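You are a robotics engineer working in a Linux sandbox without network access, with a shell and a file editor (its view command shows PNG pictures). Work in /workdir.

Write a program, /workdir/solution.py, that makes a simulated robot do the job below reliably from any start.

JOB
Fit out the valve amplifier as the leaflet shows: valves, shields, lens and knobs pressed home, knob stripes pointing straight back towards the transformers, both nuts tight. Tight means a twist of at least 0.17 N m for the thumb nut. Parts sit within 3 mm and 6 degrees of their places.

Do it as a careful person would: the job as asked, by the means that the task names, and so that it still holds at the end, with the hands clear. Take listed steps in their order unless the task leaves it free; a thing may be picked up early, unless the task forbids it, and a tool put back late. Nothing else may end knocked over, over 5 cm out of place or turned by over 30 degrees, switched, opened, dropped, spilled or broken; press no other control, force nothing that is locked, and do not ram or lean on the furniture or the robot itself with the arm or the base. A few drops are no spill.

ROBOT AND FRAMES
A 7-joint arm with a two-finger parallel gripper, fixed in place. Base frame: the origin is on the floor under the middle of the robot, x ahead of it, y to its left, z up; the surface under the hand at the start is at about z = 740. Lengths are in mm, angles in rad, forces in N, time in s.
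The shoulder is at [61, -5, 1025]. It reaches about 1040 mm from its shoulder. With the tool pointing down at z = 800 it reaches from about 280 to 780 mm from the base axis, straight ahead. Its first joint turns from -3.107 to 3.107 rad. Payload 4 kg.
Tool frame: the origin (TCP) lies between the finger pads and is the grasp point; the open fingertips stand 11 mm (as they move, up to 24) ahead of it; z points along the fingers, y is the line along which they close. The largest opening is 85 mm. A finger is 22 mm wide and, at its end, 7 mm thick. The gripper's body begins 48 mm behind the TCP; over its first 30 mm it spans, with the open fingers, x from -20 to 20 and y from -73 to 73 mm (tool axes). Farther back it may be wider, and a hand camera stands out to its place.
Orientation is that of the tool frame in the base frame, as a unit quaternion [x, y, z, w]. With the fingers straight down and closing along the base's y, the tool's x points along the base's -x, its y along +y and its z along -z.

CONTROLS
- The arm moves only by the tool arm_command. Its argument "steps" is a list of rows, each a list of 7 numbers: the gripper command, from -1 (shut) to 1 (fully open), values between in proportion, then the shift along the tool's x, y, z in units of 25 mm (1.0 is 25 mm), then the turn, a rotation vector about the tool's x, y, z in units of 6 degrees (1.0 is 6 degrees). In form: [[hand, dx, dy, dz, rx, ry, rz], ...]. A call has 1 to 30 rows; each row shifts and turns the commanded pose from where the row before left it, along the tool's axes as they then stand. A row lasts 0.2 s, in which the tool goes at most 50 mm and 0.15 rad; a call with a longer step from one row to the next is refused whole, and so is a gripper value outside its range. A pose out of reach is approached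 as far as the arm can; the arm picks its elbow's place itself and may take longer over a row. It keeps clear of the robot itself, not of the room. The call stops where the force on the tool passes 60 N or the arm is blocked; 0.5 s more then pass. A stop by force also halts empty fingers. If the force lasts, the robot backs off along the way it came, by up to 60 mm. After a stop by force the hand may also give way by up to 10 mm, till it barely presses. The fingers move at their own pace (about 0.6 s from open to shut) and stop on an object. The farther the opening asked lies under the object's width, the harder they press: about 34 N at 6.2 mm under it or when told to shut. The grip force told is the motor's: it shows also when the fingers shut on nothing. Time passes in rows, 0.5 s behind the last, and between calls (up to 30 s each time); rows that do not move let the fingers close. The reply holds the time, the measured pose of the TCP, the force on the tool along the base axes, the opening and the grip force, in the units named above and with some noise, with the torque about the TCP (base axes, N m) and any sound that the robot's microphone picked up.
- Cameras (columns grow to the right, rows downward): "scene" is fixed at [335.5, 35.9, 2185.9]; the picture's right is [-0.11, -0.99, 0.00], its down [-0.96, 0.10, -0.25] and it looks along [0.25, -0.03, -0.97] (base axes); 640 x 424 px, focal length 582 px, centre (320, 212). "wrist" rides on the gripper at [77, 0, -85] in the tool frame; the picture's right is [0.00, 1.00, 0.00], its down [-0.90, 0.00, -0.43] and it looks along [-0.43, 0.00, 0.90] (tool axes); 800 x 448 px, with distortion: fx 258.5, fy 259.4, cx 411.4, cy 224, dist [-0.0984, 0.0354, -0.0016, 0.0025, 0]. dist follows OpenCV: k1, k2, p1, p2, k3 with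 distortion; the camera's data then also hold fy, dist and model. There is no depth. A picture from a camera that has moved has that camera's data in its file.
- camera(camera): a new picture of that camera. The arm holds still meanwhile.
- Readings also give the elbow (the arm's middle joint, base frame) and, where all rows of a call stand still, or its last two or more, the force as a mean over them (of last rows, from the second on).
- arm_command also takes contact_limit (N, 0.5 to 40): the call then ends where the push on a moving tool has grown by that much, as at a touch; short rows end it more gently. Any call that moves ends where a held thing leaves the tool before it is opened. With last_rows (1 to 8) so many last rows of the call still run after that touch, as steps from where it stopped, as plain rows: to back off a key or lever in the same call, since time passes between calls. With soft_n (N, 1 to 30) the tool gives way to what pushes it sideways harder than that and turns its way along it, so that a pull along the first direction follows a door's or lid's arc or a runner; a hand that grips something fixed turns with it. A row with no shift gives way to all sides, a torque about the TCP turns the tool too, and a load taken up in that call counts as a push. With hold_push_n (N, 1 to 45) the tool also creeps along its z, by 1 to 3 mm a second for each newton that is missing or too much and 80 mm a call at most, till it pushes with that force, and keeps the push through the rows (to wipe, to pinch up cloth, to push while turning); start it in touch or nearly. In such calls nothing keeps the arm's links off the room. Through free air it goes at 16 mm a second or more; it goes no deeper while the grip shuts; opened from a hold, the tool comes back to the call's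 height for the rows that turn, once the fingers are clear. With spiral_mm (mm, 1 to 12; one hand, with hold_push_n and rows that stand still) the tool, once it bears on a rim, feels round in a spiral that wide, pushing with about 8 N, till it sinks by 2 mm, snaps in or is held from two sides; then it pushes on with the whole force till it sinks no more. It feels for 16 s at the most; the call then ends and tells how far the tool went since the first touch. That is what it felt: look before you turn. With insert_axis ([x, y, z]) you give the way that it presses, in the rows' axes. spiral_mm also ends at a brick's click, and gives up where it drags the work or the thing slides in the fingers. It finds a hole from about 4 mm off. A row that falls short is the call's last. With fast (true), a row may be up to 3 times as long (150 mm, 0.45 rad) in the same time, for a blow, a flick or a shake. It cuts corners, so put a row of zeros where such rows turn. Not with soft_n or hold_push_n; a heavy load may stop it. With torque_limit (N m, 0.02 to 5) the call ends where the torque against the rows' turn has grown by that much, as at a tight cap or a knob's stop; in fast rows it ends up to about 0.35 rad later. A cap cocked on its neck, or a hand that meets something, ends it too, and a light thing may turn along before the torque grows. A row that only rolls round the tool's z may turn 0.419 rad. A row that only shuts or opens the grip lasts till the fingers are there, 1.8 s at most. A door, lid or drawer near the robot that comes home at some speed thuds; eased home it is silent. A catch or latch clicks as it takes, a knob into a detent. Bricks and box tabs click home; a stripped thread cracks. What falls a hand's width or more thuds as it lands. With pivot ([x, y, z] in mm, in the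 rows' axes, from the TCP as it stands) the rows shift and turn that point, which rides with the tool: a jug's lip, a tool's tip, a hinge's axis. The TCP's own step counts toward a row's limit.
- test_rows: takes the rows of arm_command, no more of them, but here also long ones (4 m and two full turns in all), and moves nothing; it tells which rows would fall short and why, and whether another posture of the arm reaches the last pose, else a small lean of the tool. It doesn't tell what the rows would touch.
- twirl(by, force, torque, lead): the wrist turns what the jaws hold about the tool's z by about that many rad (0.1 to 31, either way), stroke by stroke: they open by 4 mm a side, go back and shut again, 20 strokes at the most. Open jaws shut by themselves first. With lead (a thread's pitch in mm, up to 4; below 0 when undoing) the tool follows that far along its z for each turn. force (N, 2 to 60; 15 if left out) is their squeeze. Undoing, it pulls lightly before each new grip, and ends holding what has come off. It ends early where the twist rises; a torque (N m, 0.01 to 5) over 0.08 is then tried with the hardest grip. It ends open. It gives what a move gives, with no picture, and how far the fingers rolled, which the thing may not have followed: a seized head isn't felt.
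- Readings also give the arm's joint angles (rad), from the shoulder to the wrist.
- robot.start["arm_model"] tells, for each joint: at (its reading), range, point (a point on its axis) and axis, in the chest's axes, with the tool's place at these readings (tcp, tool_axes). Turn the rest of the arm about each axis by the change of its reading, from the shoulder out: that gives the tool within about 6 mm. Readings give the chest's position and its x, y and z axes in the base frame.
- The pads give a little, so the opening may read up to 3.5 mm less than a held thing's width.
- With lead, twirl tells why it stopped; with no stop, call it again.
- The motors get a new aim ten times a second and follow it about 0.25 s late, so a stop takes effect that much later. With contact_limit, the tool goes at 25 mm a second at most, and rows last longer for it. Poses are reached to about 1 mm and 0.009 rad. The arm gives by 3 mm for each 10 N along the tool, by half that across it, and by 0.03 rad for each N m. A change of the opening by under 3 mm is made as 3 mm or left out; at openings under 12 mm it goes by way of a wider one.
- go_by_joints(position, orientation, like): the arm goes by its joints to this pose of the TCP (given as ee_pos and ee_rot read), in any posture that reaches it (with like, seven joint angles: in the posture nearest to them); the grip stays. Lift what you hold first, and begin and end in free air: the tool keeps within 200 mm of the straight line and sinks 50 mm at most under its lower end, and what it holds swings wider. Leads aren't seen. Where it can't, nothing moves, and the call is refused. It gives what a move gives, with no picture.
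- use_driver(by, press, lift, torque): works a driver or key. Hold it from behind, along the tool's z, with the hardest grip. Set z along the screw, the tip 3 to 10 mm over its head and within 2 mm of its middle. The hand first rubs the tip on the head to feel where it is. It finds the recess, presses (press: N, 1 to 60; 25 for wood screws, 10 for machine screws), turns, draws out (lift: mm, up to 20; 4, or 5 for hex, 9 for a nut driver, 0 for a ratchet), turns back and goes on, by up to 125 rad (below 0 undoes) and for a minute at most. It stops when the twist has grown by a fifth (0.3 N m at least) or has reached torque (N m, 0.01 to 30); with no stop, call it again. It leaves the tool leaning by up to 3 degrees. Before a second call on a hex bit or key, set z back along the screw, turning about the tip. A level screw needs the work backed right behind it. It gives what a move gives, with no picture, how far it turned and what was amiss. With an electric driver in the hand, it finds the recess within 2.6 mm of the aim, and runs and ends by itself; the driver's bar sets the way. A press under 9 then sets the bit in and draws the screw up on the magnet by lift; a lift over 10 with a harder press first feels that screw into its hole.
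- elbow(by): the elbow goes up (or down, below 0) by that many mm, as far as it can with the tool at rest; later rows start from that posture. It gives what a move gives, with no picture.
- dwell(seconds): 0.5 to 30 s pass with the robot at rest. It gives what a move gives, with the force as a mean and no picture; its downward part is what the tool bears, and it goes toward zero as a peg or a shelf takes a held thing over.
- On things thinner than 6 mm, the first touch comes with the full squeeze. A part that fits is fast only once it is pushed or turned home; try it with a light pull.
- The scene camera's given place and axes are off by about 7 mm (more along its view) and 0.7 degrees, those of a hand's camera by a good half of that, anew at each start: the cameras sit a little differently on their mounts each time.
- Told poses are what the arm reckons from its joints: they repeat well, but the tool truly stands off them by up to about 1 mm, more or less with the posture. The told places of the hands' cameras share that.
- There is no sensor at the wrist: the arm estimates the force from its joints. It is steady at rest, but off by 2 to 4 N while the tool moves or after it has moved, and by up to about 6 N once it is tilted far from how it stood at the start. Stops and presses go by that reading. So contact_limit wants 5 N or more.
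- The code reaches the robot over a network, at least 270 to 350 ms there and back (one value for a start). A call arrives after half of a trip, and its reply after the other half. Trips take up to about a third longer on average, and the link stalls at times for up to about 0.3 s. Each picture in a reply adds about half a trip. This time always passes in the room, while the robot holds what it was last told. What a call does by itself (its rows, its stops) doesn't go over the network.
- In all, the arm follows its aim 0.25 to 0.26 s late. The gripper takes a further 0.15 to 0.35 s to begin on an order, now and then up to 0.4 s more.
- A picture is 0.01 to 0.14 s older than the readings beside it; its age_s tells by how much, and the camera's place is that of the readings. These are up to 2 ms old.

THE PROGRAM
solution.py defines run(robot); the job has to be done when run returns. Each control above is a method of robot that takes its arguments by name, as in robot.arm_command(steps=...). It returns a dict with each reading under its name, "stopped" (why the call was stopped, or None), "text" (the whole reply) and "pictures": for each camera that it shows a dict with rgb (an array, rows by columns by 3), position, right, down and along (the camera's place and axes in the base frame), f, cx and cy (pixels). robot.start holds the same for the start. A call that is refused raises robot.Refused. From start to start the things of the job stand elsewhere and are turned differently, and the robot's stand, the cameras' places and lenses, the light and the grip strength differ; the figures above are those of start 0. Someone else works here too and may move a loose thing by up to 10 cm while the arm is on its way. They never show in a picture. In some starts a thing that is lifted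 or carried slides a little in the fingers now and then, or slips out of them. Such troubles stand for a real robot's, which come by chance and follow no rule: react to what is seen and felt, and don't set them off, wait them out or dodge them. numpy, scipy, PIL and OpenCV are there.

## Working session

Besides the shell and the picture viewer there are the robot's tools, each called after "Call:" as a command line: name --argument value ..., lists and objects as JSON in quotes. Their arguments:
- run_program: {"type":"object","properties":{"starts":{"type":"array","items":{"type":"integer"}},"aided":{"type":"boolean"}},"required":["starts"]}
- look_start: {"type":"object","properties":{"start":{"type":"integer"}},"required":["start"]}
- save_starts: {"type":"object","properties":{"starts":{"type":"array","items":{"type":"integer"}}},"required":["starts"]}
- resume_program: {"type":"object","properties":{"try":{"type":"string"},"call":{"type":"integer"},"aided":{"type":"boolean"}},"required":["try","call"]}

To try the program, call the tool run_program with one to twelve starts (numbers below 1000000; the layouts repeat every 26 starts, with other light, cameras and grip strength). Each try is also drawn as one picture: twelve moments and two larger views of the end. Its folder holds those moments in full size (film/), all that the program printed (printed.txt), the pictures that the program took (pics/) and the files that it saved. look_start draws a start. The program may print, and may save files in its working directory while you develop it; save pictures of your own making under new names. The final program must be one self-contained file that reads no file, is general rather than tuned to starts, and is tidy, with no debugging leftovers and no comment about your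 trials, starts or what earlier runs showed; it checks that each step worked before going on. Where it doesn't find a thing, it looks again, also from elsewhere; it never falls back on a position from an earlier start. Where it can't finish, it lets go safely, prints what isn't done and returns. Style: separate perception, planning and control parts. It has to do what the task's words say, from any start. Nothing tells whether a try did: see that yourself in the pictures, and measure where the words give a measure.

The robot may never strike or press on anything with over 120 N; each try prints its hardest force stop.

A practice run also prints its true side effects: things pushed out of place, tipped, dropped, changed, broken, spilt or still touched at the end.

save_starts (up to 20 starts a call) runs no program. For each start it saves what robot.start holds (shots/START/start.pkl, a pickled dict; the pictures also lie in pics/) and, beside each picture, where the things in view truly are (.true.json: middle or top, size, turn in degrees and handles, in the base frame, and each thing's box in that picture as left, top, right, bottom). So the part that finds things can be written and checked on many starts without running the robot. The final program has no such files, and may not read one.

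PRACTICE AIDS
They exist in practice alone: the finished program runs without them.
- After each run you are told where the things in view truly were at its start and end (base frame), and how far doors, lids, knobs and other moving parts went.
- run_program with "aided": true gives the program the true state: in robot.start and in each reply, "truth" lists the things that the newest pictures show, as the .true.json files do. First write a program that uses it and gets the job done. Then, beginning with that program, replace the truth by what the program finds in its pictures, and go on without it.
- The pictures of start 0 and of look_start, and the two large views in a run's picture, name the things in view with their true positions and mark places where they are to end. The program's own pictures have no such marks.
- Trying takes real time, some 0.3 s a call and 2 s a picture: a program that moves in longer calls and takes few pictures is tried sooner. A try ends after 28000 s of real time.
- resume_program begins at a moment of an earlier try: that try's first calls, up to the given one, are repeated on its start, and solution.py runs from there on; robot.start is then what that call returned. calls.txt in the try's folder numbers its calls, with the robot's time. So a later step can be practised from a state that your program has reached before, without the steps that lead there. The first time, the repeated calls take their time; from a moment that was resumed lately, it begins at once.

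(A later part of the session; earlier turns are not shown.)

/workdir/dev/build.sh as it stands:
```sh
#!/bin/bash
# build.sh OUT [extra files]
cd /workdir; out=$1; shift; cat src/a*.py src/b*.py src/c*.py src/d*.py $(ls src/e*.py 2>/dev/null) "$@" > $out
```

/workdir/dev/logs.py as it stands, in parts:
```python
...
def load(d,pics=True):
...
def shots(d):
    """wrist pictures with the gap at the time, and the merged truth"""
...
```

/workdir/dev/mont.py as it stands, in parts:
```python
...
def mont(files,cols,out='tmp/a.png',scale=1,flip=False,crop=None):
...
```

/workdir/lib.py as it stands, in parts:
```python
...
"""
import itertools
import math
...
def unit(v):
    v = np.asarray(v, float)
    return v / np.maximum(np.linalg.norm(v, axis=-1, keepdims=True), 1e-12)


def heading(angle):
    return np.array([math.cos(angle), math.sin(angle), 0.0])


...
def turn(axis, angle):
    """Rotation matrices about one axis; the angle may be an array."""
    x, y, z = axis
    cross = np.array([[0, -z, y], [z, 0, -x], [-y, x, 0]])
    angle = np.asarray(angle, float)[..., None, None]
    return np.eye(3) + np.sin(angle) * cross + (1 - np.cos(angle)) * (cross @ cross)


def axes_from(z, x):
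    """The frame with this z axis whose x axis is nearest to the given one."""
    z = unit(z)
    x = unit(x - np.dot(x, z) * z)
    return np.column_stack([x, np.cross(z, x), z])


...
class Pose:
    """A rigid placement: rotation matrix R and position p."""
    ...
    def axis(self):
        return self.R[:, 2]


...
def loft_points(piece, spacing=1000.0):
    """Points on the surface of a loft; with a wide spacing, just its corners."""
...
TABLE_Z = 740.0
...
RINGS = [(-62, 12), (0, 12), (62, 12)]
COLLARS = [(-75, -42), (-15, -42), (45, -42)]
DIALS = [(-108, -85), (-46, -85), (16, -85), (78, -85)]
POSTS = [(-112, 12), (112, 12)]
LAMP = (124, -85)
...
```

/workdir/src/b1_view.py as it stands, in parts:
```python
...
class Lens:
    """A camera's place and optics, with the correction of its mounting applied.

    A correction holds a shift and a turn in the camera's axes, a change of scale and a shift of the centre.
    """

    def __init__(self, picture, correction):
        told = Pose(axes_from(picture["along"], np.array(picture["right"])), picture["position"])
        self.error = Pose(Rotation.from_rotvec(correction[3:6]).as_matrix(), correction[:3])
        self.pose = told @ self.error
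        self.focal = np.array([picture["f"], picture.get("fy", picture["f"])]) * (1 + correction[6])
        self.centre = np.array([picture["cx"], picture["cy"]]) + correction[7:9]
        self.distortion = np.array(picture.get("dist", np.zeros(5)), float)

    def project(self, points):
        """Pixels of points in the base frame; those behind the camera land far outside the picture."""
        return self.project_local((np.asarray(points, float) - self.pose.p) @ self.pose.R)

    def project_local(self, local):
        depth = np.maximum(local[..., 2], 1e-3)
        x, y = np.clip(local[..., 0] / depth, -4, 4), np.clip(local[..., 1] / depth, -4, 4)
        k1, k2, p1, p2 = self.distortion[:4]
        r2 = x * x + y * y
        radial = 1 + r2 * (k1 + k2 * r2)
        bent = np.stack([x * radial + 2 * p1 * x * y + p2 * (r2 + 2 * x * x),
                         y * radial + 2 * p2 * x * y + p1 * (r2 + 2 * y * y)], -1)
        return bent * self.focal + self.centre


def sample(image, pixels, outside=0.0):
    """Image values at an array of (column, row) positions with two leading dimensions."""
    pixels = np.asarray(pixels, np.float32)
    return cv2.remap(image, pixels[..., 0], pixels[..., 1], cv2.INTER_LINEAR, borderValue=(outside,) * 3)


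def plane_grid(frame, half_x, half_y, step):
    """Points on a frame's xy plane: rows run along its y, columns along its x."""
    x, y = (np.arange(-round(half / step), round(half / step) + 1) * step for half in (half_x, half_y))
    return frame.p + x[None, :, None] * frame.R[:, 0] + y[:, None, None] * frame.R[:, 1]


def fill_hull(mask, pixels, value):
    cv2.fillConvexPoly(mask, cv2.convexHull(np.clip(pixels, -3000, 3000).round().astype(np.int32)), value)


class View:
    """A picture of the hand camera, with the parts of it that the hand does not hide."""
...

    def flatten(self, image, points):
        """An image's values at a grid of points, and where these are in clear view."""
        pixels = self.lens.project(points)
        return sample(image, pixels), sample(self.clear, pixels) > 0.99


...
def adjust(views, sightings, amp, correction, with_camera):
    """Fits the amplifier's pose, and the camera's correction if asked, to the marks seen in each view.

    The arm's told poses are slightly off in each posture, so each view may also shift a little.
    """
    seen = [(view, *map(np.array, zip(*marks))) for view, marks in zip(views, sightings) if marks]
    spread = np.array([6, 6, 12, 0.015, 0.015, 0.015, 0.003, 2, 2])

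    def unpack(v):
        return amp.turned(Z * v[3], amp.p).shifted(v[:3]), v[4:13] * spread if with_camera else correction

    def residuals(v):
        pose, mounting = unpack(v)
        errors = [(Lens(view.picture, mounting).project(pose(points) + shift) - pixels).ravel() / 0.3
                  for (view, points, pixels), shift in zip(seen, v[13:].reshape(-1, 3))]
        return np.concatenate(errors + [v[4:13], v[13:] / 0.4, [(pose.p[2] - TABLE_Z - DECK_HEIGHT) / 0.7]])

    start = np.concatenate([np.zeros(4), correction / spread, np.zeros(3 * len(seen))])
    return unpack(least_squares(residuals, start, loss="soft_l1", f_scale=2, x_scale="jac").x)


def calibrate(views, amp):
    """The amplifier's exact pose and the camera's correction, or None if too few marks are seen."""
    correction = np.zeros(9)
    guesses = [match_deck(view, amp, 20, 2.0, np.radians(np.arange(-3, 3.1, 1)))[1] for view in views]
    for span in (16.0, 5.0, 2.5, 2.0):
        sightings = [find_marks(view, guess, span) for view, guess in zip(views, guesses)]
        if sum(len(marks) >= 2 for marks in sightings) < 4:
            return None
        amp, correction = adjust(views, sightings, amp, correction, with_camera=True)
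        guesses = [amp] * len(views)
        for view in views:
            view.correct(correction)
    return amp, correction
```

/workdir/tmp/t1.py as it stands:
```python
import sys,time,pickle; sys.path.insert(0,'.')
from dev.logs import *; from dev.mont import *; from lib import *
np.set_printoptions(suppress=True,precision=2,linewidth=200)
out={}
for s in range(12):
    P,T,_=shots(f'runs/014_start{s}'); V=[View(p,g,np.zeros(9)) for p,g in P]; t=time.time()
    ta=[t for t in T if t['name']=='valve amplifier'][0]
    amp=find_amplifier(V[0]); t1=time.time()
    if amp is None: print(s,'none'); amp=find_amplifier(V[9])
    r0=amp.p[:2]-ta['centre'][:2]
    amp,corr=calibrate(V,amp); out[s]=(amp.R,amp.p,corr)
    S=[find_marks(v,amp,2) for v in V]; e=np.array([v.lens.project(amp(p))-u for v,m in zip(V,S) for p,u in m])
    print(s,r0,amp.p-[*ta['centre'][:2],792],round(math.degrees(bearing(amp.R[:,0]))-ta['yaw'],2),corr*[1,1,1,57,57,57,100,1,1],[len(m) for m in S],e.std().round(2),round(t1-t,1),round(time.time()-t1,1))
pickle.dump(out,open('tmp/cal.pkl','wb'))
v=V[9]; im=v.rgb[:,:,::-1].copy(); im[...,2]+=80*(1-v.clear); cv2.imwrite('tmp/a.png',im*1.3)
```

View /workdir/tmp/a.png

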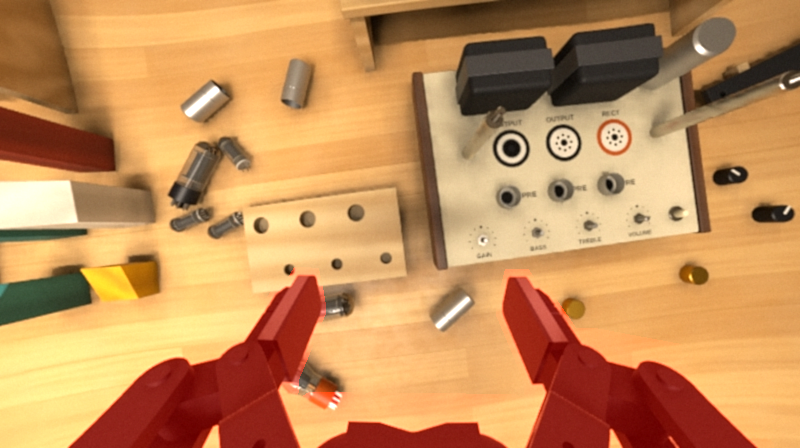

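```bash
cd /workdir; python - <<'E'
s=open('src/b1_view.py').read()
s=s.replace('''    """A camera's place and optics, with the correction of its mounting applied.

    A correction holds a shift and a turn in the camera's axes, a change of scale and a shift of the centre.
    """
''','''    """A camera's place and optics. The correction of its mounting is a shift and a turn in its own axes."""
''')
s=s.replace(' * (1 + correction[6])','').replace(' + correction[7:9]',' - 0.5').replace('correction[3:6]','correction[3:]')
s=s.replace('np.array([6, 6, 12, 0.015, 0.015, 0.015, 0.003, 2, 2])','np.array([6, 6, 12, 0.015, 0.015, 0.015])').replace('v[4:13]','v[4:10]').replace('v[13:]','v[10:]').replace('np.zeros(9)','np.zeros(6)')
open('src/b1_view.py','w').write(s)
E
sed -i 's/np.zeros(9)/np.zeros(6)/; s/,100,1,1\]/]/' tmp/t1.py
cat > src/a3_parts.py <<'E'

# ---- The parts: each has its origin in its middle and its z axis towards its top ----


@dataclass(frozen=True, eq=False)
class Kind:
    name: str
    places: list            # where on the deck the parts of this kind belong
    seat: float             # height of a fitted part's middle over the deck
    profile: list           # (height, radius) along the solid body, from the bottom up
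    foot: float             # height of the lowest point, pins included
    colours: list           # (from height, to height, colour)
    hold: tuple             # the stretch of the body that the pads may hold
    width: float            # width between the pads
    lying: tuple = None     # if it rests on its side: height of its middle and rise of its axis

    @property
    def top(self):
        return self.profile[-1][0]

    @property
    def radius(self):
        return max(r for _, r in self.profile)


OUTPUT = Kind("output valve", RINGS[:2], 37, [(-37, 16), (-15.5, 16), (36, 15), (42, 12), (46, 7), (47.5, 2)], -47.5,
              [(-36, -17, "black"), (-12, 32, "glass"), (38, 45, "black")], (-14, 36), 31, (15.4, -0.02))
RECTIFIER = Kind("rectifier valve", RINGS[2:], 39,
                 [(-38.5, 15), (-15, 15), (6, 18.5), (12, 19), (18, 18.3), (41, 13.5), (46, 9.5), (49.5, 2)], -49.5,
                 [(-37, -17, "orange"), (-10, 40, "glass")], (6, 18), 38.5, (18.0, 0.087))
SMALL = Kind("small valve", COLLARS, 21, [(-20.5, 10), (20, 10), (24, 7.5), (26.5, 4), (27.5, 1)], -27.5,
             [(-18, 16, "glass"), (20, 25, "black")], (-20, 20), 20.5, (10.0, 0.0))
SHIELD = Kind("valve shield", COLLARS, 27, [(-27, 14), (27, 14)], -27, [(-25, 25, "steel")], (-27, 27), 28.5,
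              (14.0, 0.0))
GUARD = Kind("valve guard", [(0, 12)], 97, [(-3, 15), (3, 15)], -3, [(-3, 3, "black")], (-3, 3), 30)
NUT = Kind("thumb nut", POSTS, 107, [(-7, 12.5), (7, 12.5)], -7, [(-7, 7, "brass")], (-7, 7), 24.7)
KNOB = Kind("knob", DIALS, 11, [(-8.5, 11.3), (8.5, 11.3)], -8.5, [(-8, 8.5, "black")], (-8.5, 8.5), 22.4)
LENS = Kind("lamp lens", [LAMP], 10, [(-8, 8.5), (2, 8.5), (6, 6), (8, 2)], -8, [(-8, 8, "red")], (-8, 3), 16.5)
LEAFLET_ORDER = [OUTPUT, RECTIFIER, SMALL, SHIELD, GUARD, NUT, KNOB, LENS]
GUARD_HALF_LENGTH, GUARD_REST_HEIGHT = 127.0, 14.0


def resting_pose(kind, x, y, yaw):
    """A part's pose at rest on the table. The yaw is that of its top if it lies, else that of its x axis."""
    if kind.lying:
        height, rise = kind.lying
        return Pose(turn(Z, yaw) @ turn(Y, math.pi / 2 - rise), [x, y, TABLE_Z + height])
    return Pose(turn(Z, yaw), [x, y, TABLE_Z - kind.foot + (GUARD_REST_HEIGHT if kind is GUARD else 0)])


def hull_points(kind, around=32):
    """Points whose convex hull is the part's solid body."""
    if kind is GUARD:
        return np.array(list(itertools.product((-GUARD_HALF_LENGTH, GUARD_HALF_LENGTH), (-15, 15), (-3, 3))))
    angles = np.arange(around) * math.tau / around
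    return np.array([(r * math.cos(a), r * math.sin(a), s) for s, r in kind.profile for a in angles])

E
dev/build.sh lib.py; python tmp/t1.py 2>&1 | cut -c1-110
cat > dev/data.py <<'E'
import sys,pickle; sys.path.insert(0,'/workdir')
from dev.logs import *; from dev.mont import *; from lib import *
import lib
np.set_printoptions(suppress=True,precision=2,linewidth=200)
NAMES={'output valve':OUTPUT,'rectifier valve':RECTIFIER,'small valve':SMALL,'valve shield':SHIELD,'valve guard':GUARD,'thumb nut':NUT,'amplifier knob':KNOB,'lamp lens':LENS}
def scene(s):
    P,T,st=shots(f'/workdir/runs/014_start{s}'); R,p,corr=pickle.load(open('/workdir/tmp/cal.pkl','rb'))[s]
    V=[View(p_,g,corr) for p_,g in P]; parts=[]
    for t in T:
        if t['name'] in NAMES:
            k=NAMES[t['name']]; y=t['yaw']+{OUTPUT:-90,RECTIFIER:-90,SMALL:-90,KNOB:90}.get(k,0)
            parts.append((k,resting_pose(k,*t['centre'][:2],math.radians(y)),t))
    return V,Pose(R,p),parts,T,st
E
cat > tmp/t3.py <<'E'
import sys; sys.path.insert(0,'.')
from dev.data import *
ims=[]
for s in (0,2,3,6,10):
    V,amp,parts,T,_=scene(s); seen=set(); row=[]
    for k in (OUTPUT,RECTIFIER,SMALL,SMALL,SHIELD,SHIELD,KNOB,LENS):
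        kk,pose,t=[p for p in parts if p[0] is k and id(p[2]) not in seen][0]; seen.add(id(t))
        vs=sorted([v for v in V[1:] if sample(v.clear,v.lens.project(pose(hull_points(k)))[None]).min()>.9],key=lambda v:np.linalg.norm(v.lens.pose.p-pose.p))
        for v in vs[:1]:
            c=v.lens.project(pose.p).round().astype(int); im=cv2.getRectSubPix(v.rgb,(90,90),tuple(map(float,c+.5)))*(170/np.median(v.rgb[:260,:,0]))
            im=cv2.resize(im[:,:,::-1].clip(0,255).astype(np.uint8),None,fx=2.6,fy=2.6,interpolation=cv2.INTER_CUBIC)
            u=(v.lens.project(pose(hull_points(k)))-c+44.5)*2.6
            for q in cv2.convexHull(u.astype(np.float32))[::2,0]: im[int(q[1])%234,int(q[0])%234]=(0,255,0)
            ims.append(im)
mont(ims,8)
E
python tmp/t3.py
```

```text
[ WARN:0@65.254] global loadsave.cpp:1063 imwrite_ Unsupported depth image for selected encoder is fallbacked 
0 [-1.42 -1.83] [-0.33  0.71  0.01] -0.14 [-3.44  0.57 -4.38 -0.06  0.17  0.19] [5, 6, 7, 7, 7, 1, 0, 0, 0, 7,
1 [-3.08 -0.42] [-0.04  1.1  -0.17] 0.07 [ 0.96  0.76 -9.02 -0.07 -0.13  0.21] [7, 6, 7, 6, 7, 2, 3, 1, 0, 7, 
2 [3.47 2.42] [-1.35  1.14  0.41] 0.1 [-0.83  0.8  17.96  0.05 -0.24  0.08] [7, 6, 7, 7, 6, 2, 2, 2, 0, 7, 7, 
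3 [-2.79 -2.24] [-0.77 -0.46 -0.25] -0.02 [-4.03 -1.49 -4.8  -0.08  0.31 -0.19] [7, 6, 7, 7, 7, 4, 4, 3, 0, 7,
4 [-3.86 -7.  ] [0.26 0.05 0.01] -0.01 [-3.32  0.64 -0.16  0.18 -0.49  0.28] [4, 6, 7, 6, 7, 3, 4, 1, 0, 7, 7,
5 [-4.69  9.73] [-0.    0.6  -0.06] 0.01 [-0.84 -0.08 -8.07 -0.11 -0.03 -0.25] [5, 7, 7, 7, 6, 5, 4, 4, 0, 7, 
6 [ 1.04 -8.16] [ 1.31 -0.68 -0.01] -0.01 [-2.84 -0.88  7.39 -0.05 -0.6  -0.2 ] [7, 6, 7, 7, 7, 5, 5, 4, 0, 5,
7 [ 3.27 -1.6 ] [-0.01 -0.03  0.06] -0.0 [-2.49 -0.61  3.51 -0.34 -0.01 -0.03] [7, 6, 7, 6, 7, 4, 4, 4, 1, 5, 
8 [ 0.67 -0.03] [ 0.54 -0.52 -0.13] -0.04 [-1.19 -1.43  2.01 -0.    0.21 -0.42] [6, 6, 7, 7, 7, 1, 1, 2, 0, 7,
9 [-0.24  4.98] [ 0.1  -0.33  0.12] -0.01 [ 1.   -1.59  4.82  0.09  0.22  0.09] [7, 6, 7, 7, 7, 4, 4, 5, 0, 7,
10 [-5.68  9.13] [-1.57  0.12 -0.41] 0.06 [ 4.3  -3.59 -3.63  0.07  0.4  -0.03] [4, 7, 7, 7, 7, 2, 3, 2, 0, 7,
11 [-2.46  2.06] [ 0.78  0.19 -0.36] 0.09 [-0.23 -2.46  3.55  0.11  0.13 -0.3 ] [7, 7, 7, 7, 7, 3, 4, 2, 0, 7,
```

View /workdir/tmp/a.png

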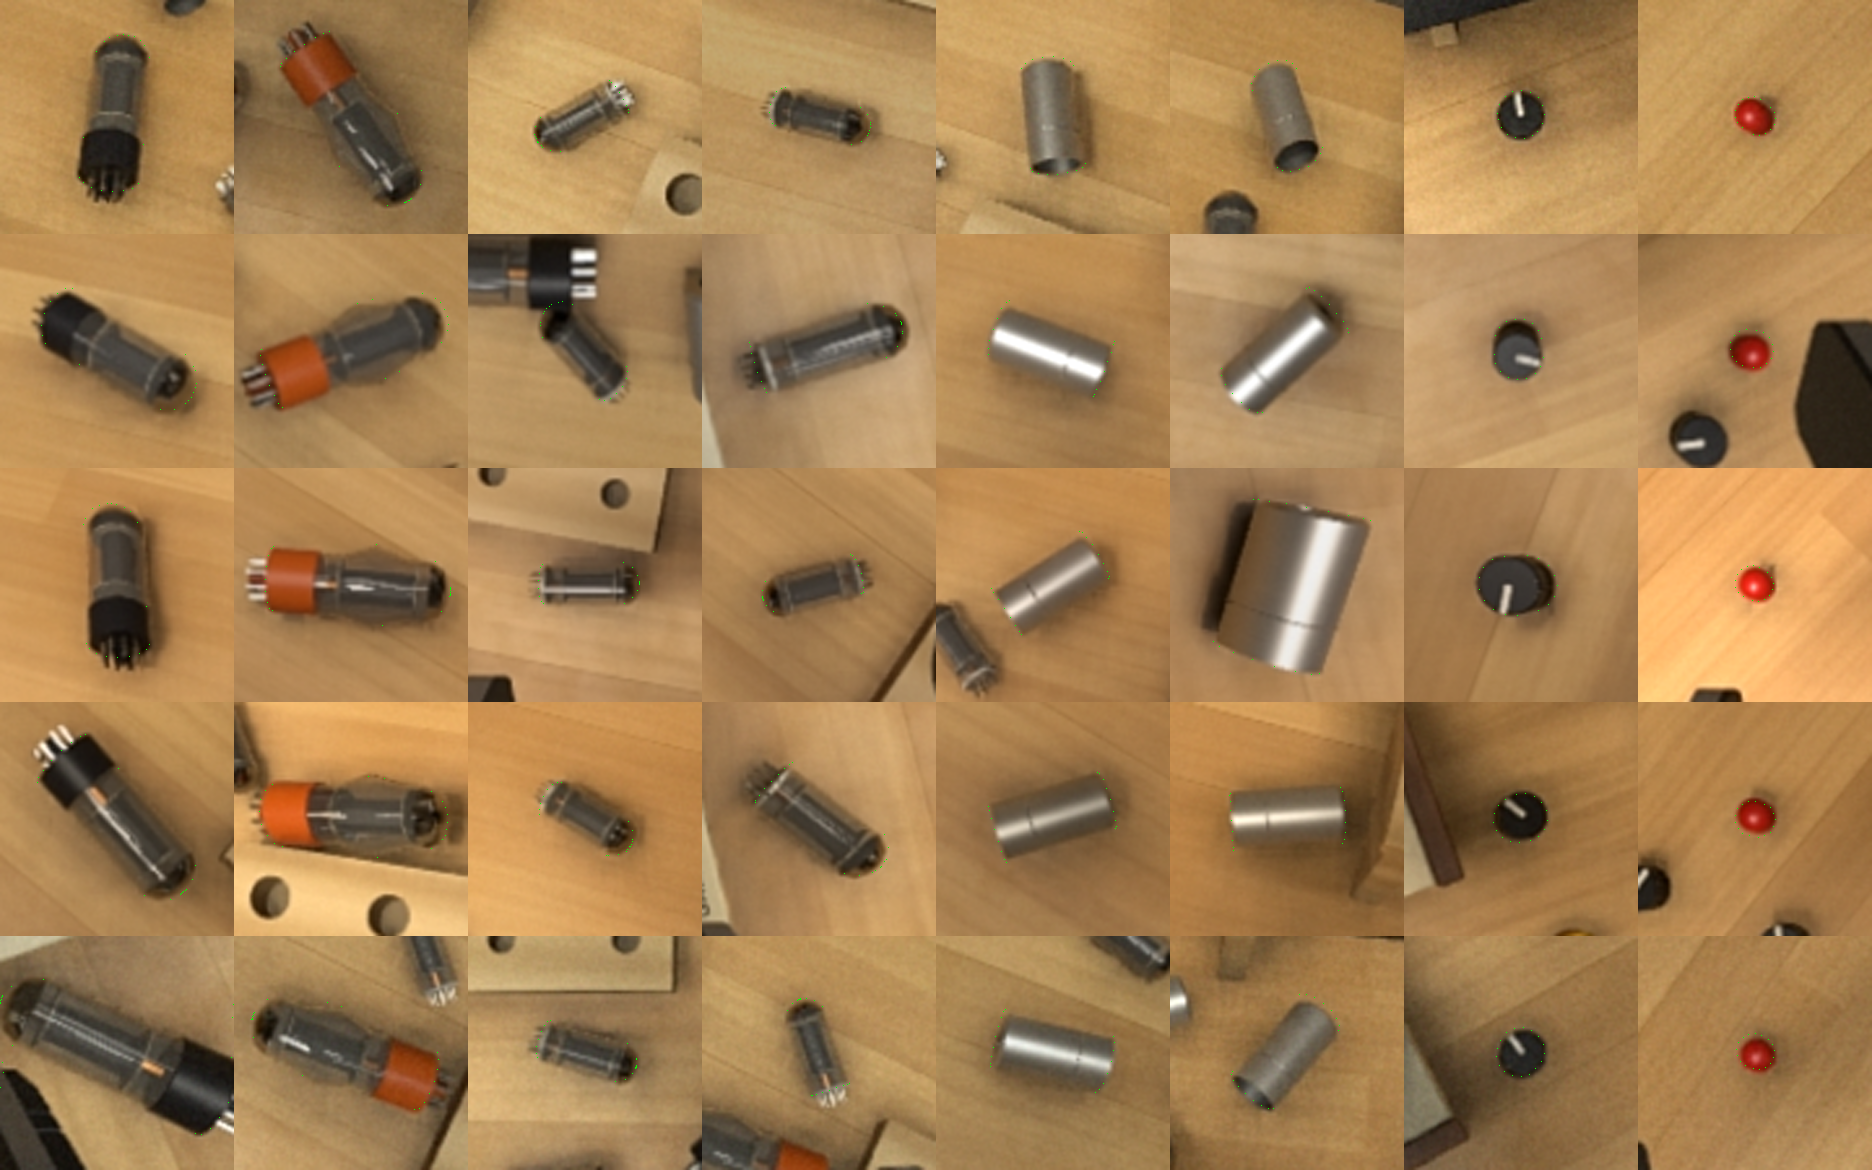

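```bash
cd /workdir; cat > tmp/t4.py <<'E'
import sys; sys.path.insert(0,'.')
from dev.data import *
def tones(v,ref=None):
    lg=np.log(cv2.GaussianBlur(v.rgb,(0,0),.5)+8); r,g,b=cv2.split(lg); T=cv2.merge([(r+2*g+b)/4,r-g,g-b])
    small=T[::4,::4]; ok=(v.clear[::4,::4]>0)
    m=ok&(small[...,1]>.13)&(small[...,1]<.45)&(small[...,2]>.25)&(small[...,2]<.7)&(small[...,0]>3.8)
    med=np.median(small[m],0)
    w=(m&(np.abs(small[...,1]-med[1])<.07)&(np.abs(small[...,2]-med[2])<.14)).astype(np.float32)
    base=(cv2.GaussianBlur(small*w[...,None],(0,0),10)+.01*med)/(cv2.GaussianBlur(w,(0,0),10)+.01)[...,None]
    return T-cv2.resize(base,T.shape[1::-1]),med
acc={}; 
for s in range(12):
    V,amp,parts,T,_=scene(s); meds=[]
    for v in V:
        F,med=tones(v); meds.append(med)
        for k,pose,t in parts:
            if k.lying and t['tilt']<80: continue
            d=v.lens.pose.p-pose.p
            if np.linalg.norm(d)>400 or unit(d)[2]<.8: continue
            if k.lying:
                if abs(unit(d)@pose.axis)>.2: continue
                fr=Pose(axes_from(d-(d@pose.axis)*pose.axis,pose.axis),pose.p)
            else: fr=Pose(axes_from(Z,pose.R[:,0]),pose.p+Z*k.top)
            im,cl=v.flatten(F,plane_grid(fr,60,30,.5))
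            if cl.mean()<1: continue
            if k is SHIELD:
                continue_=0
            acc.setdefault(k.name,[]).append(im)
    print(s,np.median(meds,0),np.std(meds,0))
pickle.dump(acc,open('tmp/acc.pkl','wb')); ims=[]
for n,a in acc.items():
    m=np.median(a,0); print(n,len(a))
    for c,g in ((0,100),(1,300),(2,250)):
        im=cv2.applyColorMap((128+m[...,c]*g).clip(0,255).astype(np.uint8),cv2.COLORMAP_TURBO); im=cv2.resize(im,None,fx=2,fy=2)
        im[::40,:]//=2; im[:,::40]//=2; ims.append(im)
mont(ims,3)
E
python tmp/t4.py
```

```text
0 [4.98 0.24 0.46] [0.17 0.01 0.02]
1 [4.62 0.26 0.43] [0.14 0.01 0.02]
2 [4.84 0.24 0.43] [0.12 0.01 0.02]
3 [4.82 0.28 0.46] [0.12 0.01 0.02]
4 [4.7  0.26 0.44] [0.12 0.01 0.02]
5 [4.7  0.27 0.48] [0.1  0.01 0.02]
6 [4.58 0.29 0.49] [0.15 0.01 0.02]
7 [4.79 0.25 0.48] [0.15 0.01 0.02]
8 [4.82 0.29 0.49] [0.12 0.01 0.02]
9 [4.67 0.29 0.5 ] [0.17 0.01 0.02]
10 [4.81 0.23 0.45] [0.09 0.01 0.01]
11 [4.79 0.29 0.48] [0.11 0.01 0.02]
rectifier valve 10
knob 86
lamp lens 17
valve guard 15
small valve 30
thumb nut 22
valve shield 22
output valve 19
```

View /workdir/tmp/a.png

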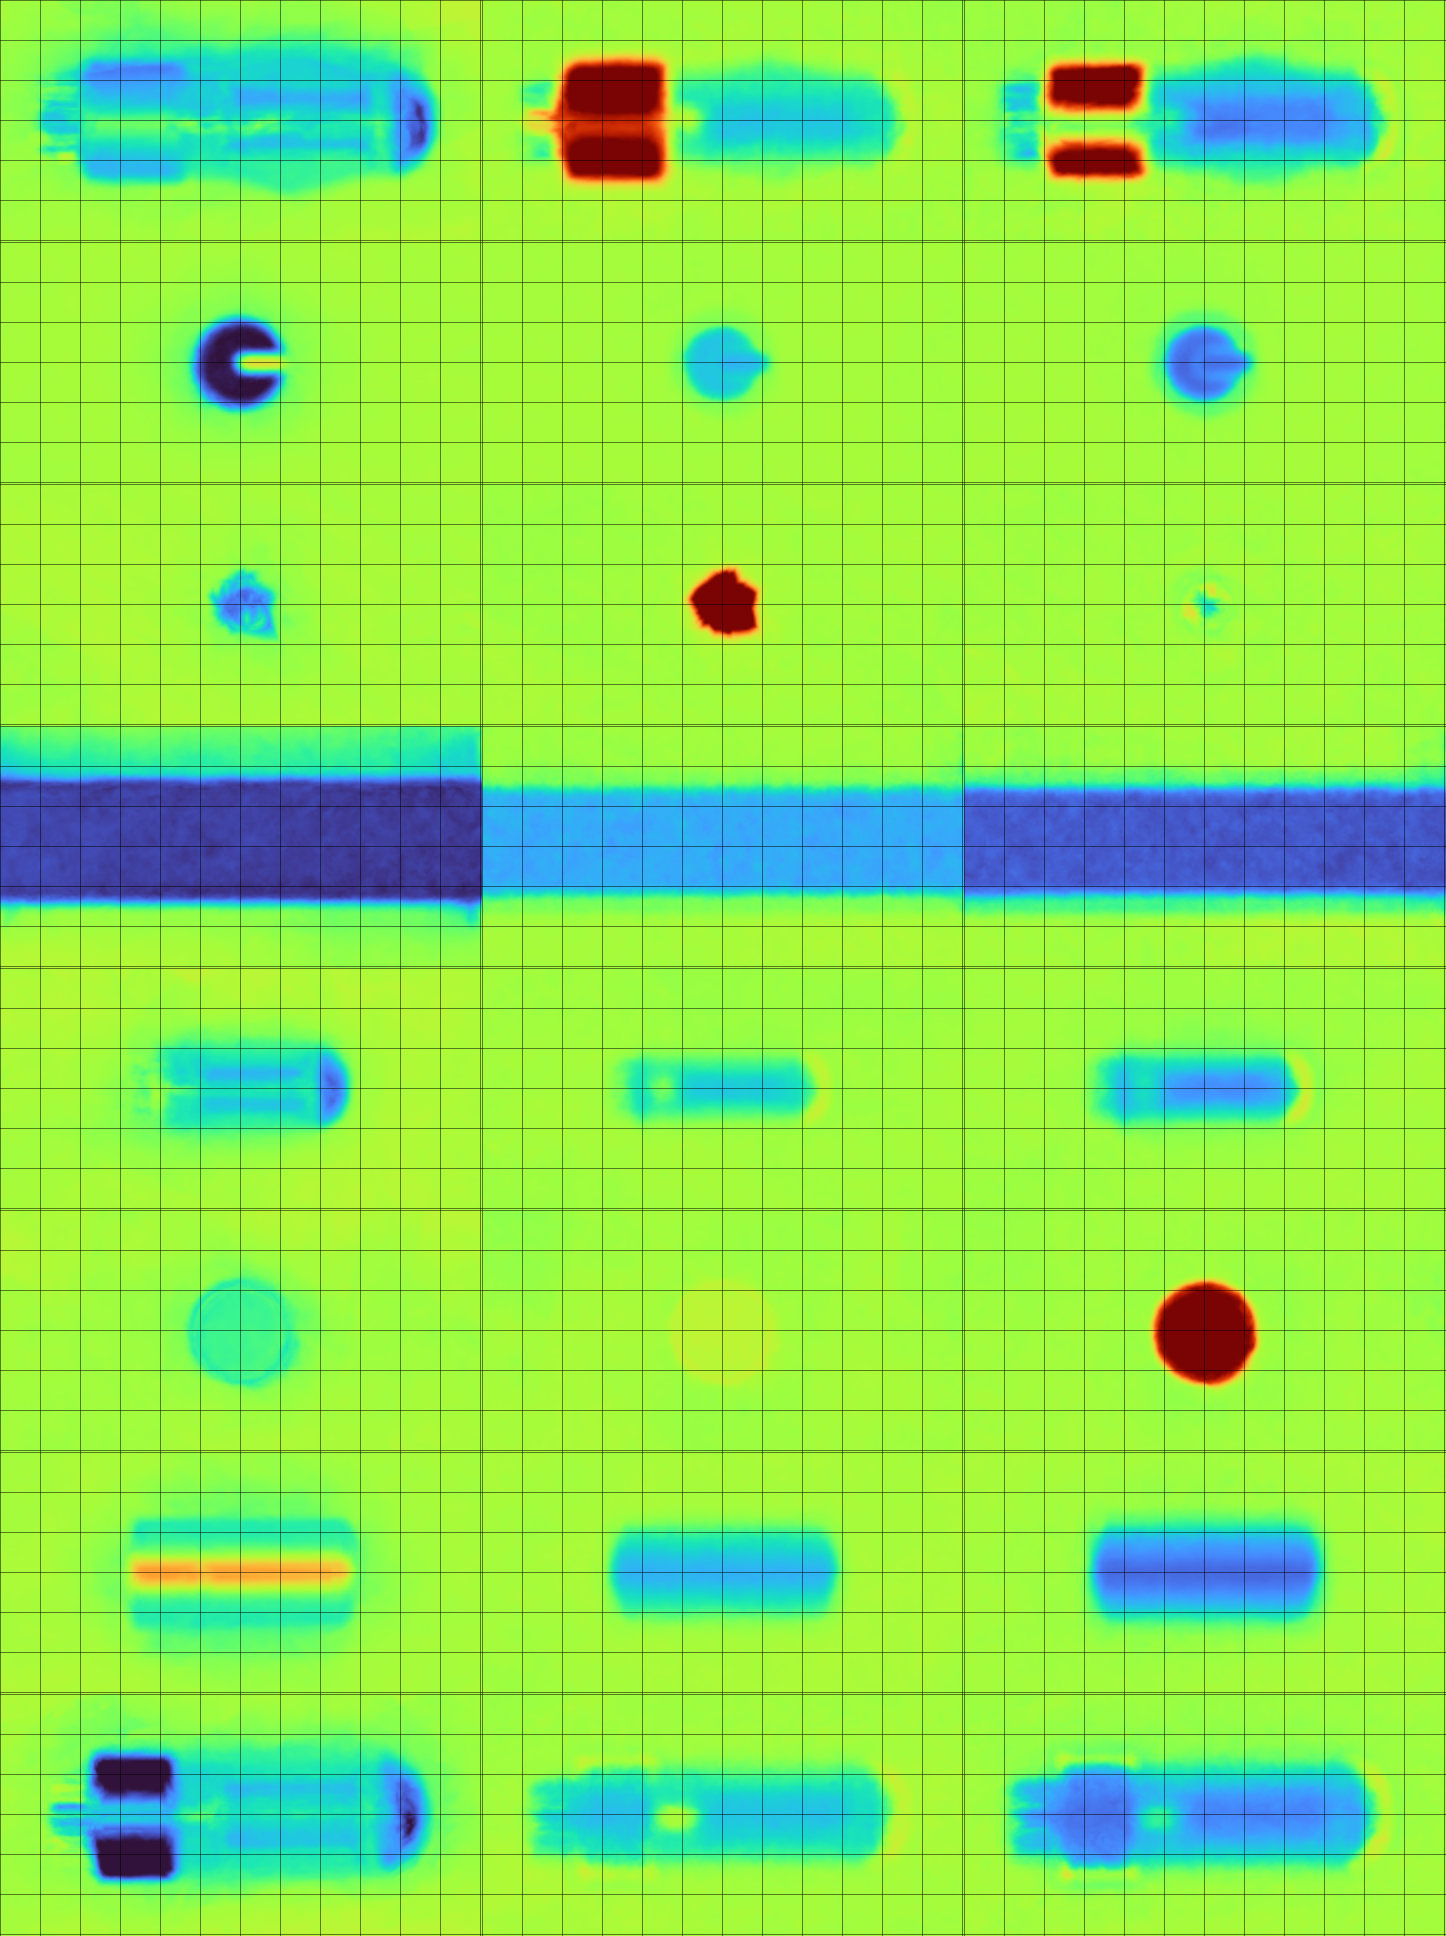

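```bash
cd /workdir; python - <<'E'
s=open('src/a3_parts.py').read()
a=s.index('@dataclass(frozen=True'); b=s.index('LEAFLET_ORDER')
s=s[:a]+'''@dataclass(frozen=True, eq=False)
class Kind:
    name: str
    places: list            # where on the deck the parts of this kind belong
    seat: float             # height of a fitted part's middle over the deck
    profile: list           # (height, radius, colour up to the next entry), from the bottom up
    hold: tuple             # the stretch of the body that the pads may hold
    width: float            # width between the pads
    lying: tuple = None     # if it rests on its side: height of its middle and rise of its axis

    @property
    def foot(self):
        return self.profile[0][0]

    @property
    def top(self):
        return self.profile[-1][0]

    @property
    def radius(self):
        return max(r for _, r, _ in self.profile)


OUTPUT = Kind("output valve", RINGS[:2], 37,
              [(-47.5, 0, "pins"), (-47.5, 9, "pins"), (-37, 9, "black"), (-37, 16, "black"), (-15.5, 16, "black"),
               (-15.5, 15, "glass"), (36, 15, "dome"), (42, 12, "dome"), (46, 7, "dome"), (47.5, 0, None)],
              (-14, 36), 31.0, (15.4, -0.02))
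RECTIFIER = Kind("rectifier valve", RINGS[2:], 39,
                 [(-49.5, 0, "pins"), (-49.5, 9, "pins"), (-38.5, 9, "orange"), (-38.5, 15, "orange"),
                  (-15, 15, "glass"), (-6, 15.5, "glass"), (12, 19, "glass"), (33, 14, "glass"), (39, 14, "dome"),
                  (46, 9.5, "dome"), (49.5, 0, None)], (6, 18), 38.5, (18.0, 0.087))
SMALL = Kind("small valve", COLLARS, 21,
             [(-27.5, 0, "pins"), (-27.5, 6.5, "pins"), (-20.5, 6.5, "pins"), (-20.5, 10, "glass"), (20, 10, "dome"),
              (24, 7.5, "dome"), (26.5, 4, "dome"), (27.5, 0, None)], (-20, 20), 20.5, (10.0, 0.0))
SHIELD = Kind("valve shield", COLLARS, 27, [(-27, 0, "hollow"), (-27, 14, "steel"), (27, 14, "steel"), (27, 0, None)],
              (-27, 27), 28.5, (14.0, 0.0))
GUARD = Kind("valve guard", [(0, 12)], 97, [(-3, 15, "black"), (3, 15, None)], (-3, 3), 30.0)
NUT = Kind("thumb nut", POSTS, 107, [(-7, 0, "brass"), (-7, 12.5, "brass"), (7, 12.5, "brass"), (7, 0, None)],
           (-7, 7), 24.7)
KNOB = Kind("knob", DIALS, 11, [(-8.5, 0, "black"), (-8.5, 11.3, "black"), (8.5, 11.3, "black"), (8.5, 0, None)],
            (-8.5, 8.5), 22.4)
LENS = Kind("lamp lens", [LAMP], 10, [(-8, 0, "red"), (-8, 8.5, "red"), (2, 8.5, "red"), (6, 6, "red"), (8, 0, None)],
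            (-8, 3), 16.5)
'''+s[b:]
a=s.index('def hull_points')
s=s[:a]+'''@functools.cache
def surface(kind, spacing=1.5):
    """Points all over a part, with their outward normals, the areas they stand for and their colours."""
    if kind is GUARD:
        points = loft_points([(z, -GUARD_HALF_LENGTH, GUARD_HALF_LENGTH, -15, 15) for z in (-3, 3)], spacing)
        normals = unit(np.trunc(points / [GUARD_HALF_LENGTH, 15, 3]))
        return points, normals, np.full(len(points), spacing ** 2), np.full(len(points), "black")
    rows, colours = [], []
    for (s0, r0, colour), (s1, r1, _) in itertools.pairwise(kind.profile):
        length = math.hypot(s1 - s0, r1 - r0)
        rings = math.ceil(length / spacing)
        for t in (np.arange(rings) + 0.5) / rings:
            s, r = s0 + t * (s1 - s0), r0 + t * (r1 - r0)
            count = math.ceil(math.tau * r / spacing)
            for a in (np.arange(count) + len(rows) * 0.38) * math.tau / count:
                rows.append([*(r * heading(a) + s * Z), *((s1 - s0) * heading(a) + (r0 - r1) * Z) / length,
                             math.tau * r / count * length / rings])
            colours += [colour] * count
    rows = np.array(rows)
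    return rows[:, :3], rows[:, 3:6], rows[:, 6], np.array(colours)

'''
open('src/a3_parts.py','w').write(s)
s=open('src/a1_base.py').read().replace('import itertools','import functools\nimport itertools'); open('src/a1_base.py','w').write(s)
s=open('src/b1_view.py').read()
s=s.replace('''    def flatten(self''','''    @functools.cached_property
    def tones(self):
        """Per pixel: brightness, red over green and green over blue, as logarithms, each against the wood nearby."""
        red, green, blue = cv2.split(np.log(cv2.GaussianBlur(self.rgb, (0, 0), 0.5) + 8))
        tones = cv2.merge([(red + 2 * green + blue) / 4, red - green, green - blue])
        coarse = tones[2::4, 2::4]
        wood = (self.clear[2::4, 2::4] > 0) & np.all((coarse > [3.8, 0.13, 0.28]) & (coarse < [6, 0.45, 0.7]), axis=2)
        typical = np.median(coarse[wood], axis=0) if wood.sum() > 200 else np.array([4.7, 0.26, 0.46])
        weight = (wood & np.all(np.abs(coarse - typical) < [1, 0.07, 0.14], axis=2)).astype(np.float32)
        nearby = ((cv2.GaussianBlur(coarse * weight[..., None], (0, 0), 10) + 0.01 * typical)
                  / (cv2.GaussianBlur(weight, (0, 0), 10) + 0.01)[..., None])
        return tones - cv2.resize(nearby.astype(np.float32), tones.shape[1::-1])

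    def flatten(self''')
open('src/b1_view.py','w').write(s)
E
dev/build.sh lib.py; cat > tmp/t5.py <<'E'
import sys; sys.path.insert(0,'.')
from dev.data import *
acc={}; rng=np.random.default_rng(0)
for s in range(12):
    V,amp,parts,T,_=scene(s)
    for k,pose,t in parts:
        if k.lying and t['tilt']<80: continue
        vs=[v for v in V[1:] if np.linalg.norm(v.lens.pose.p-pose.p)<430 and unit(v.lens.pose.p-pose.p)[2]>.75]
        P,N,A,C=surface(k)
        if k is SHIELD: C=np.where(np.abs(P[:,2])>26.9,'cap',C)
        for v in vs:
            W=pose(P); w=A*np.sum((N@pose.R.T)*unit(v.lens.pose.p-W),1); keep=rng.random(len(w))<w/8
            F,cl=v.flatten(v.tones,W[keep][None])
            if cl.mean()<1: continue
            for c in set(C): acc.setdefault(c+('/'+k.name if c in('black','glass','pins','dome') else ''),[]).append(F[0][C[keep]==c])
            u=v.lens.project(W).astype(np.float32); m=np.zeros(v.clear.shape,np.uint8); fill_hull(m,u,1)
            ring=(cv2.dilate(m,np.ones((13,13)))>0)&(cv2.dilate(m,np.ones((5,5)))==0)&(v.clear>0); acc.setdefault('ring',[]).append(v.tones[ring][::3])
for c in sorted(acc):
    F=np.vstack(acc[c]); print(f'{c:24s}',len(F),*[np.percentile(F[:,i],[3,16,50,84,97]) for i in range(3)])
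pickle.dump({c:np.vstack(a) for c,a in acc.items()},open('tmp/cls.pkl','wb'))
ims=[]
for c in ('ring','glass/output valve','glass/rectifier valve','glass/small valve','dome/small valve','black/output valve','black/knob','steel','orange','brass','red','pins/small valve'):
    F=np.vstack(acc[c]); 
    H=np.histogram2d(-F[:,0],F[:,2],100,[[-1,2.2],[-.6,1.4]])[0]; im=cv2.resize(cv2.applyColorMap((255*np.sqrt(H/H.max())).astype(np.uint8),cv2.COLORMAP_TURBO),None,fx=2.5,fy=2.5); im[78]=255; im[:,75]=255; cv2.putText(im,c,(3,14),0,.5,(255,255,255)); ims.append(im)
mont(ims,6)
E
python tmp/t5.py
```

```text
black/knob               10673 [-1.73 -1.41 -1.14 -0.51  0.15] [-0.23 -0.2  -0.11  0.02  0.1 ] [-0.41 -0.37 -0.23 -0.    0.17]
black/output valve       5318 [-1.65 -1.47 -1.22 -0.63 -0.26] [-0.22 -0.19 -0.11  0.    0.06] [-0.43 -0.39 -0.29 -0.05  0.09]
black/valve guard        15750 [-1.31 -1.21 -1.11 -0.96 -0.43] [-0.27 -0.25 -0.22 -0.1  -0.03] [-0.46 -0.43 -0.39 -0.22 -0.08]
brass                    2962 [-1.02 -0.86 -0.46  0.01  0.36] [-0.12  0.    0.04  0.12  0.23] [0.04 0.35 0.66 0.8  1.02]
cap                      1597 [-1.86 -1.06 -0.52 -0.24  0.03] [-0.22 -0.16 -0.04  0.02  0.07] [-0.38 -0.31 -0.12  0.02  0.14]
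dome/output valve        1665 [-1.75 -1.17 -0.68 -0.46 -0.16] [-0.16 -0.09  0.01  0.06  0.21] [-0.3  -0.2  -0.03  0.07  0.16]
dome/rectifier valve     745 [-1.51 -1.18 -0.68 -0.48  0.  ] [-0.15 -0.08 -0.    0.05  0.09] [-0.31 -0.16 -0.02  0.07  0.19]
dome/small valve         1425 [-1.46 -1.1  -0.73 -0.47 -0.2 ] [-0.15 -0.07  0.01  0.05  0.1 ] [-0.29 -0.14  0.    0.08  0.16]
glass/output valve       11139 [-0.89 -0.71 -0.52 -0.29 -0.08] [-0.21 -0.19 -0.12 -0.03  0.01] [-0.38 -0.34 -0.24 -0.1  -0.02]
glass/rectifier valve    5756 [-0.86 -0.7  -0.5  -0.27 -0.04] [-0.21 -0.18 -0.08 -0.    0.18] [-0.37 -0.32 -0.2  -0.05  0.02]
glass/small valve        11608 [-0.86 -0.7  -0.49 -0.25 -0.02] [-0.2  -0.17 -0.1  -0.03  0.  ] [-0.36 -0.31 -0.21 -0.09 -0.03]
orange                   2341 [-1.02 -0.78 -0.58 -0.32 -0.13] [0.07 0.32 0.48 0.54 0.57] [-0.1   0.08  0.45  0.68  0.79]
pins/output valve        1562 [-1.65 -1.25 -0.64 -0.03  0.32] [-0.2  -0.15 -0.07 -0.    0.04] [-0.36 -0.3  -0.18 -0.04  0.05]
pins/rectifier valve     721 [-1.22 -0.79 -0.42 -0.    0.37] [-0.17 -0.07  0.05  0.37  0.52] [-0.38 -0.25 -0.05  0.24  0.63]
pins/small valve         1865 [-0.82 -0.57 -0.25  0.02  0.29] [-0.17 -0.13 -0.06 -0.01  0.02] [-0.34 -0.26 -0.13 -0.04  0.01]
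red                      1251 [-1.36 -1.2  -0.9  -0.49 -0.14] [0.15 0.45 0.93 1.17 1.26] [-0.34 -0.17  0.05  0.19  0.29]
ring                     143555 [-0.47 -0.17 -0.03  0.06  0.14] [-0.03 -0.02  0.    0.02  0.03] [-0.07 -0.03 -0.01  0.02  0.05]
steel                    16410 [-0.52 -0.4  -0.21  0.21  0.62] [-0.23 -0.2  -0.13 -0.03  0.01] [-0.39 -0.35 -0.26 -0.1  -0.02]
```

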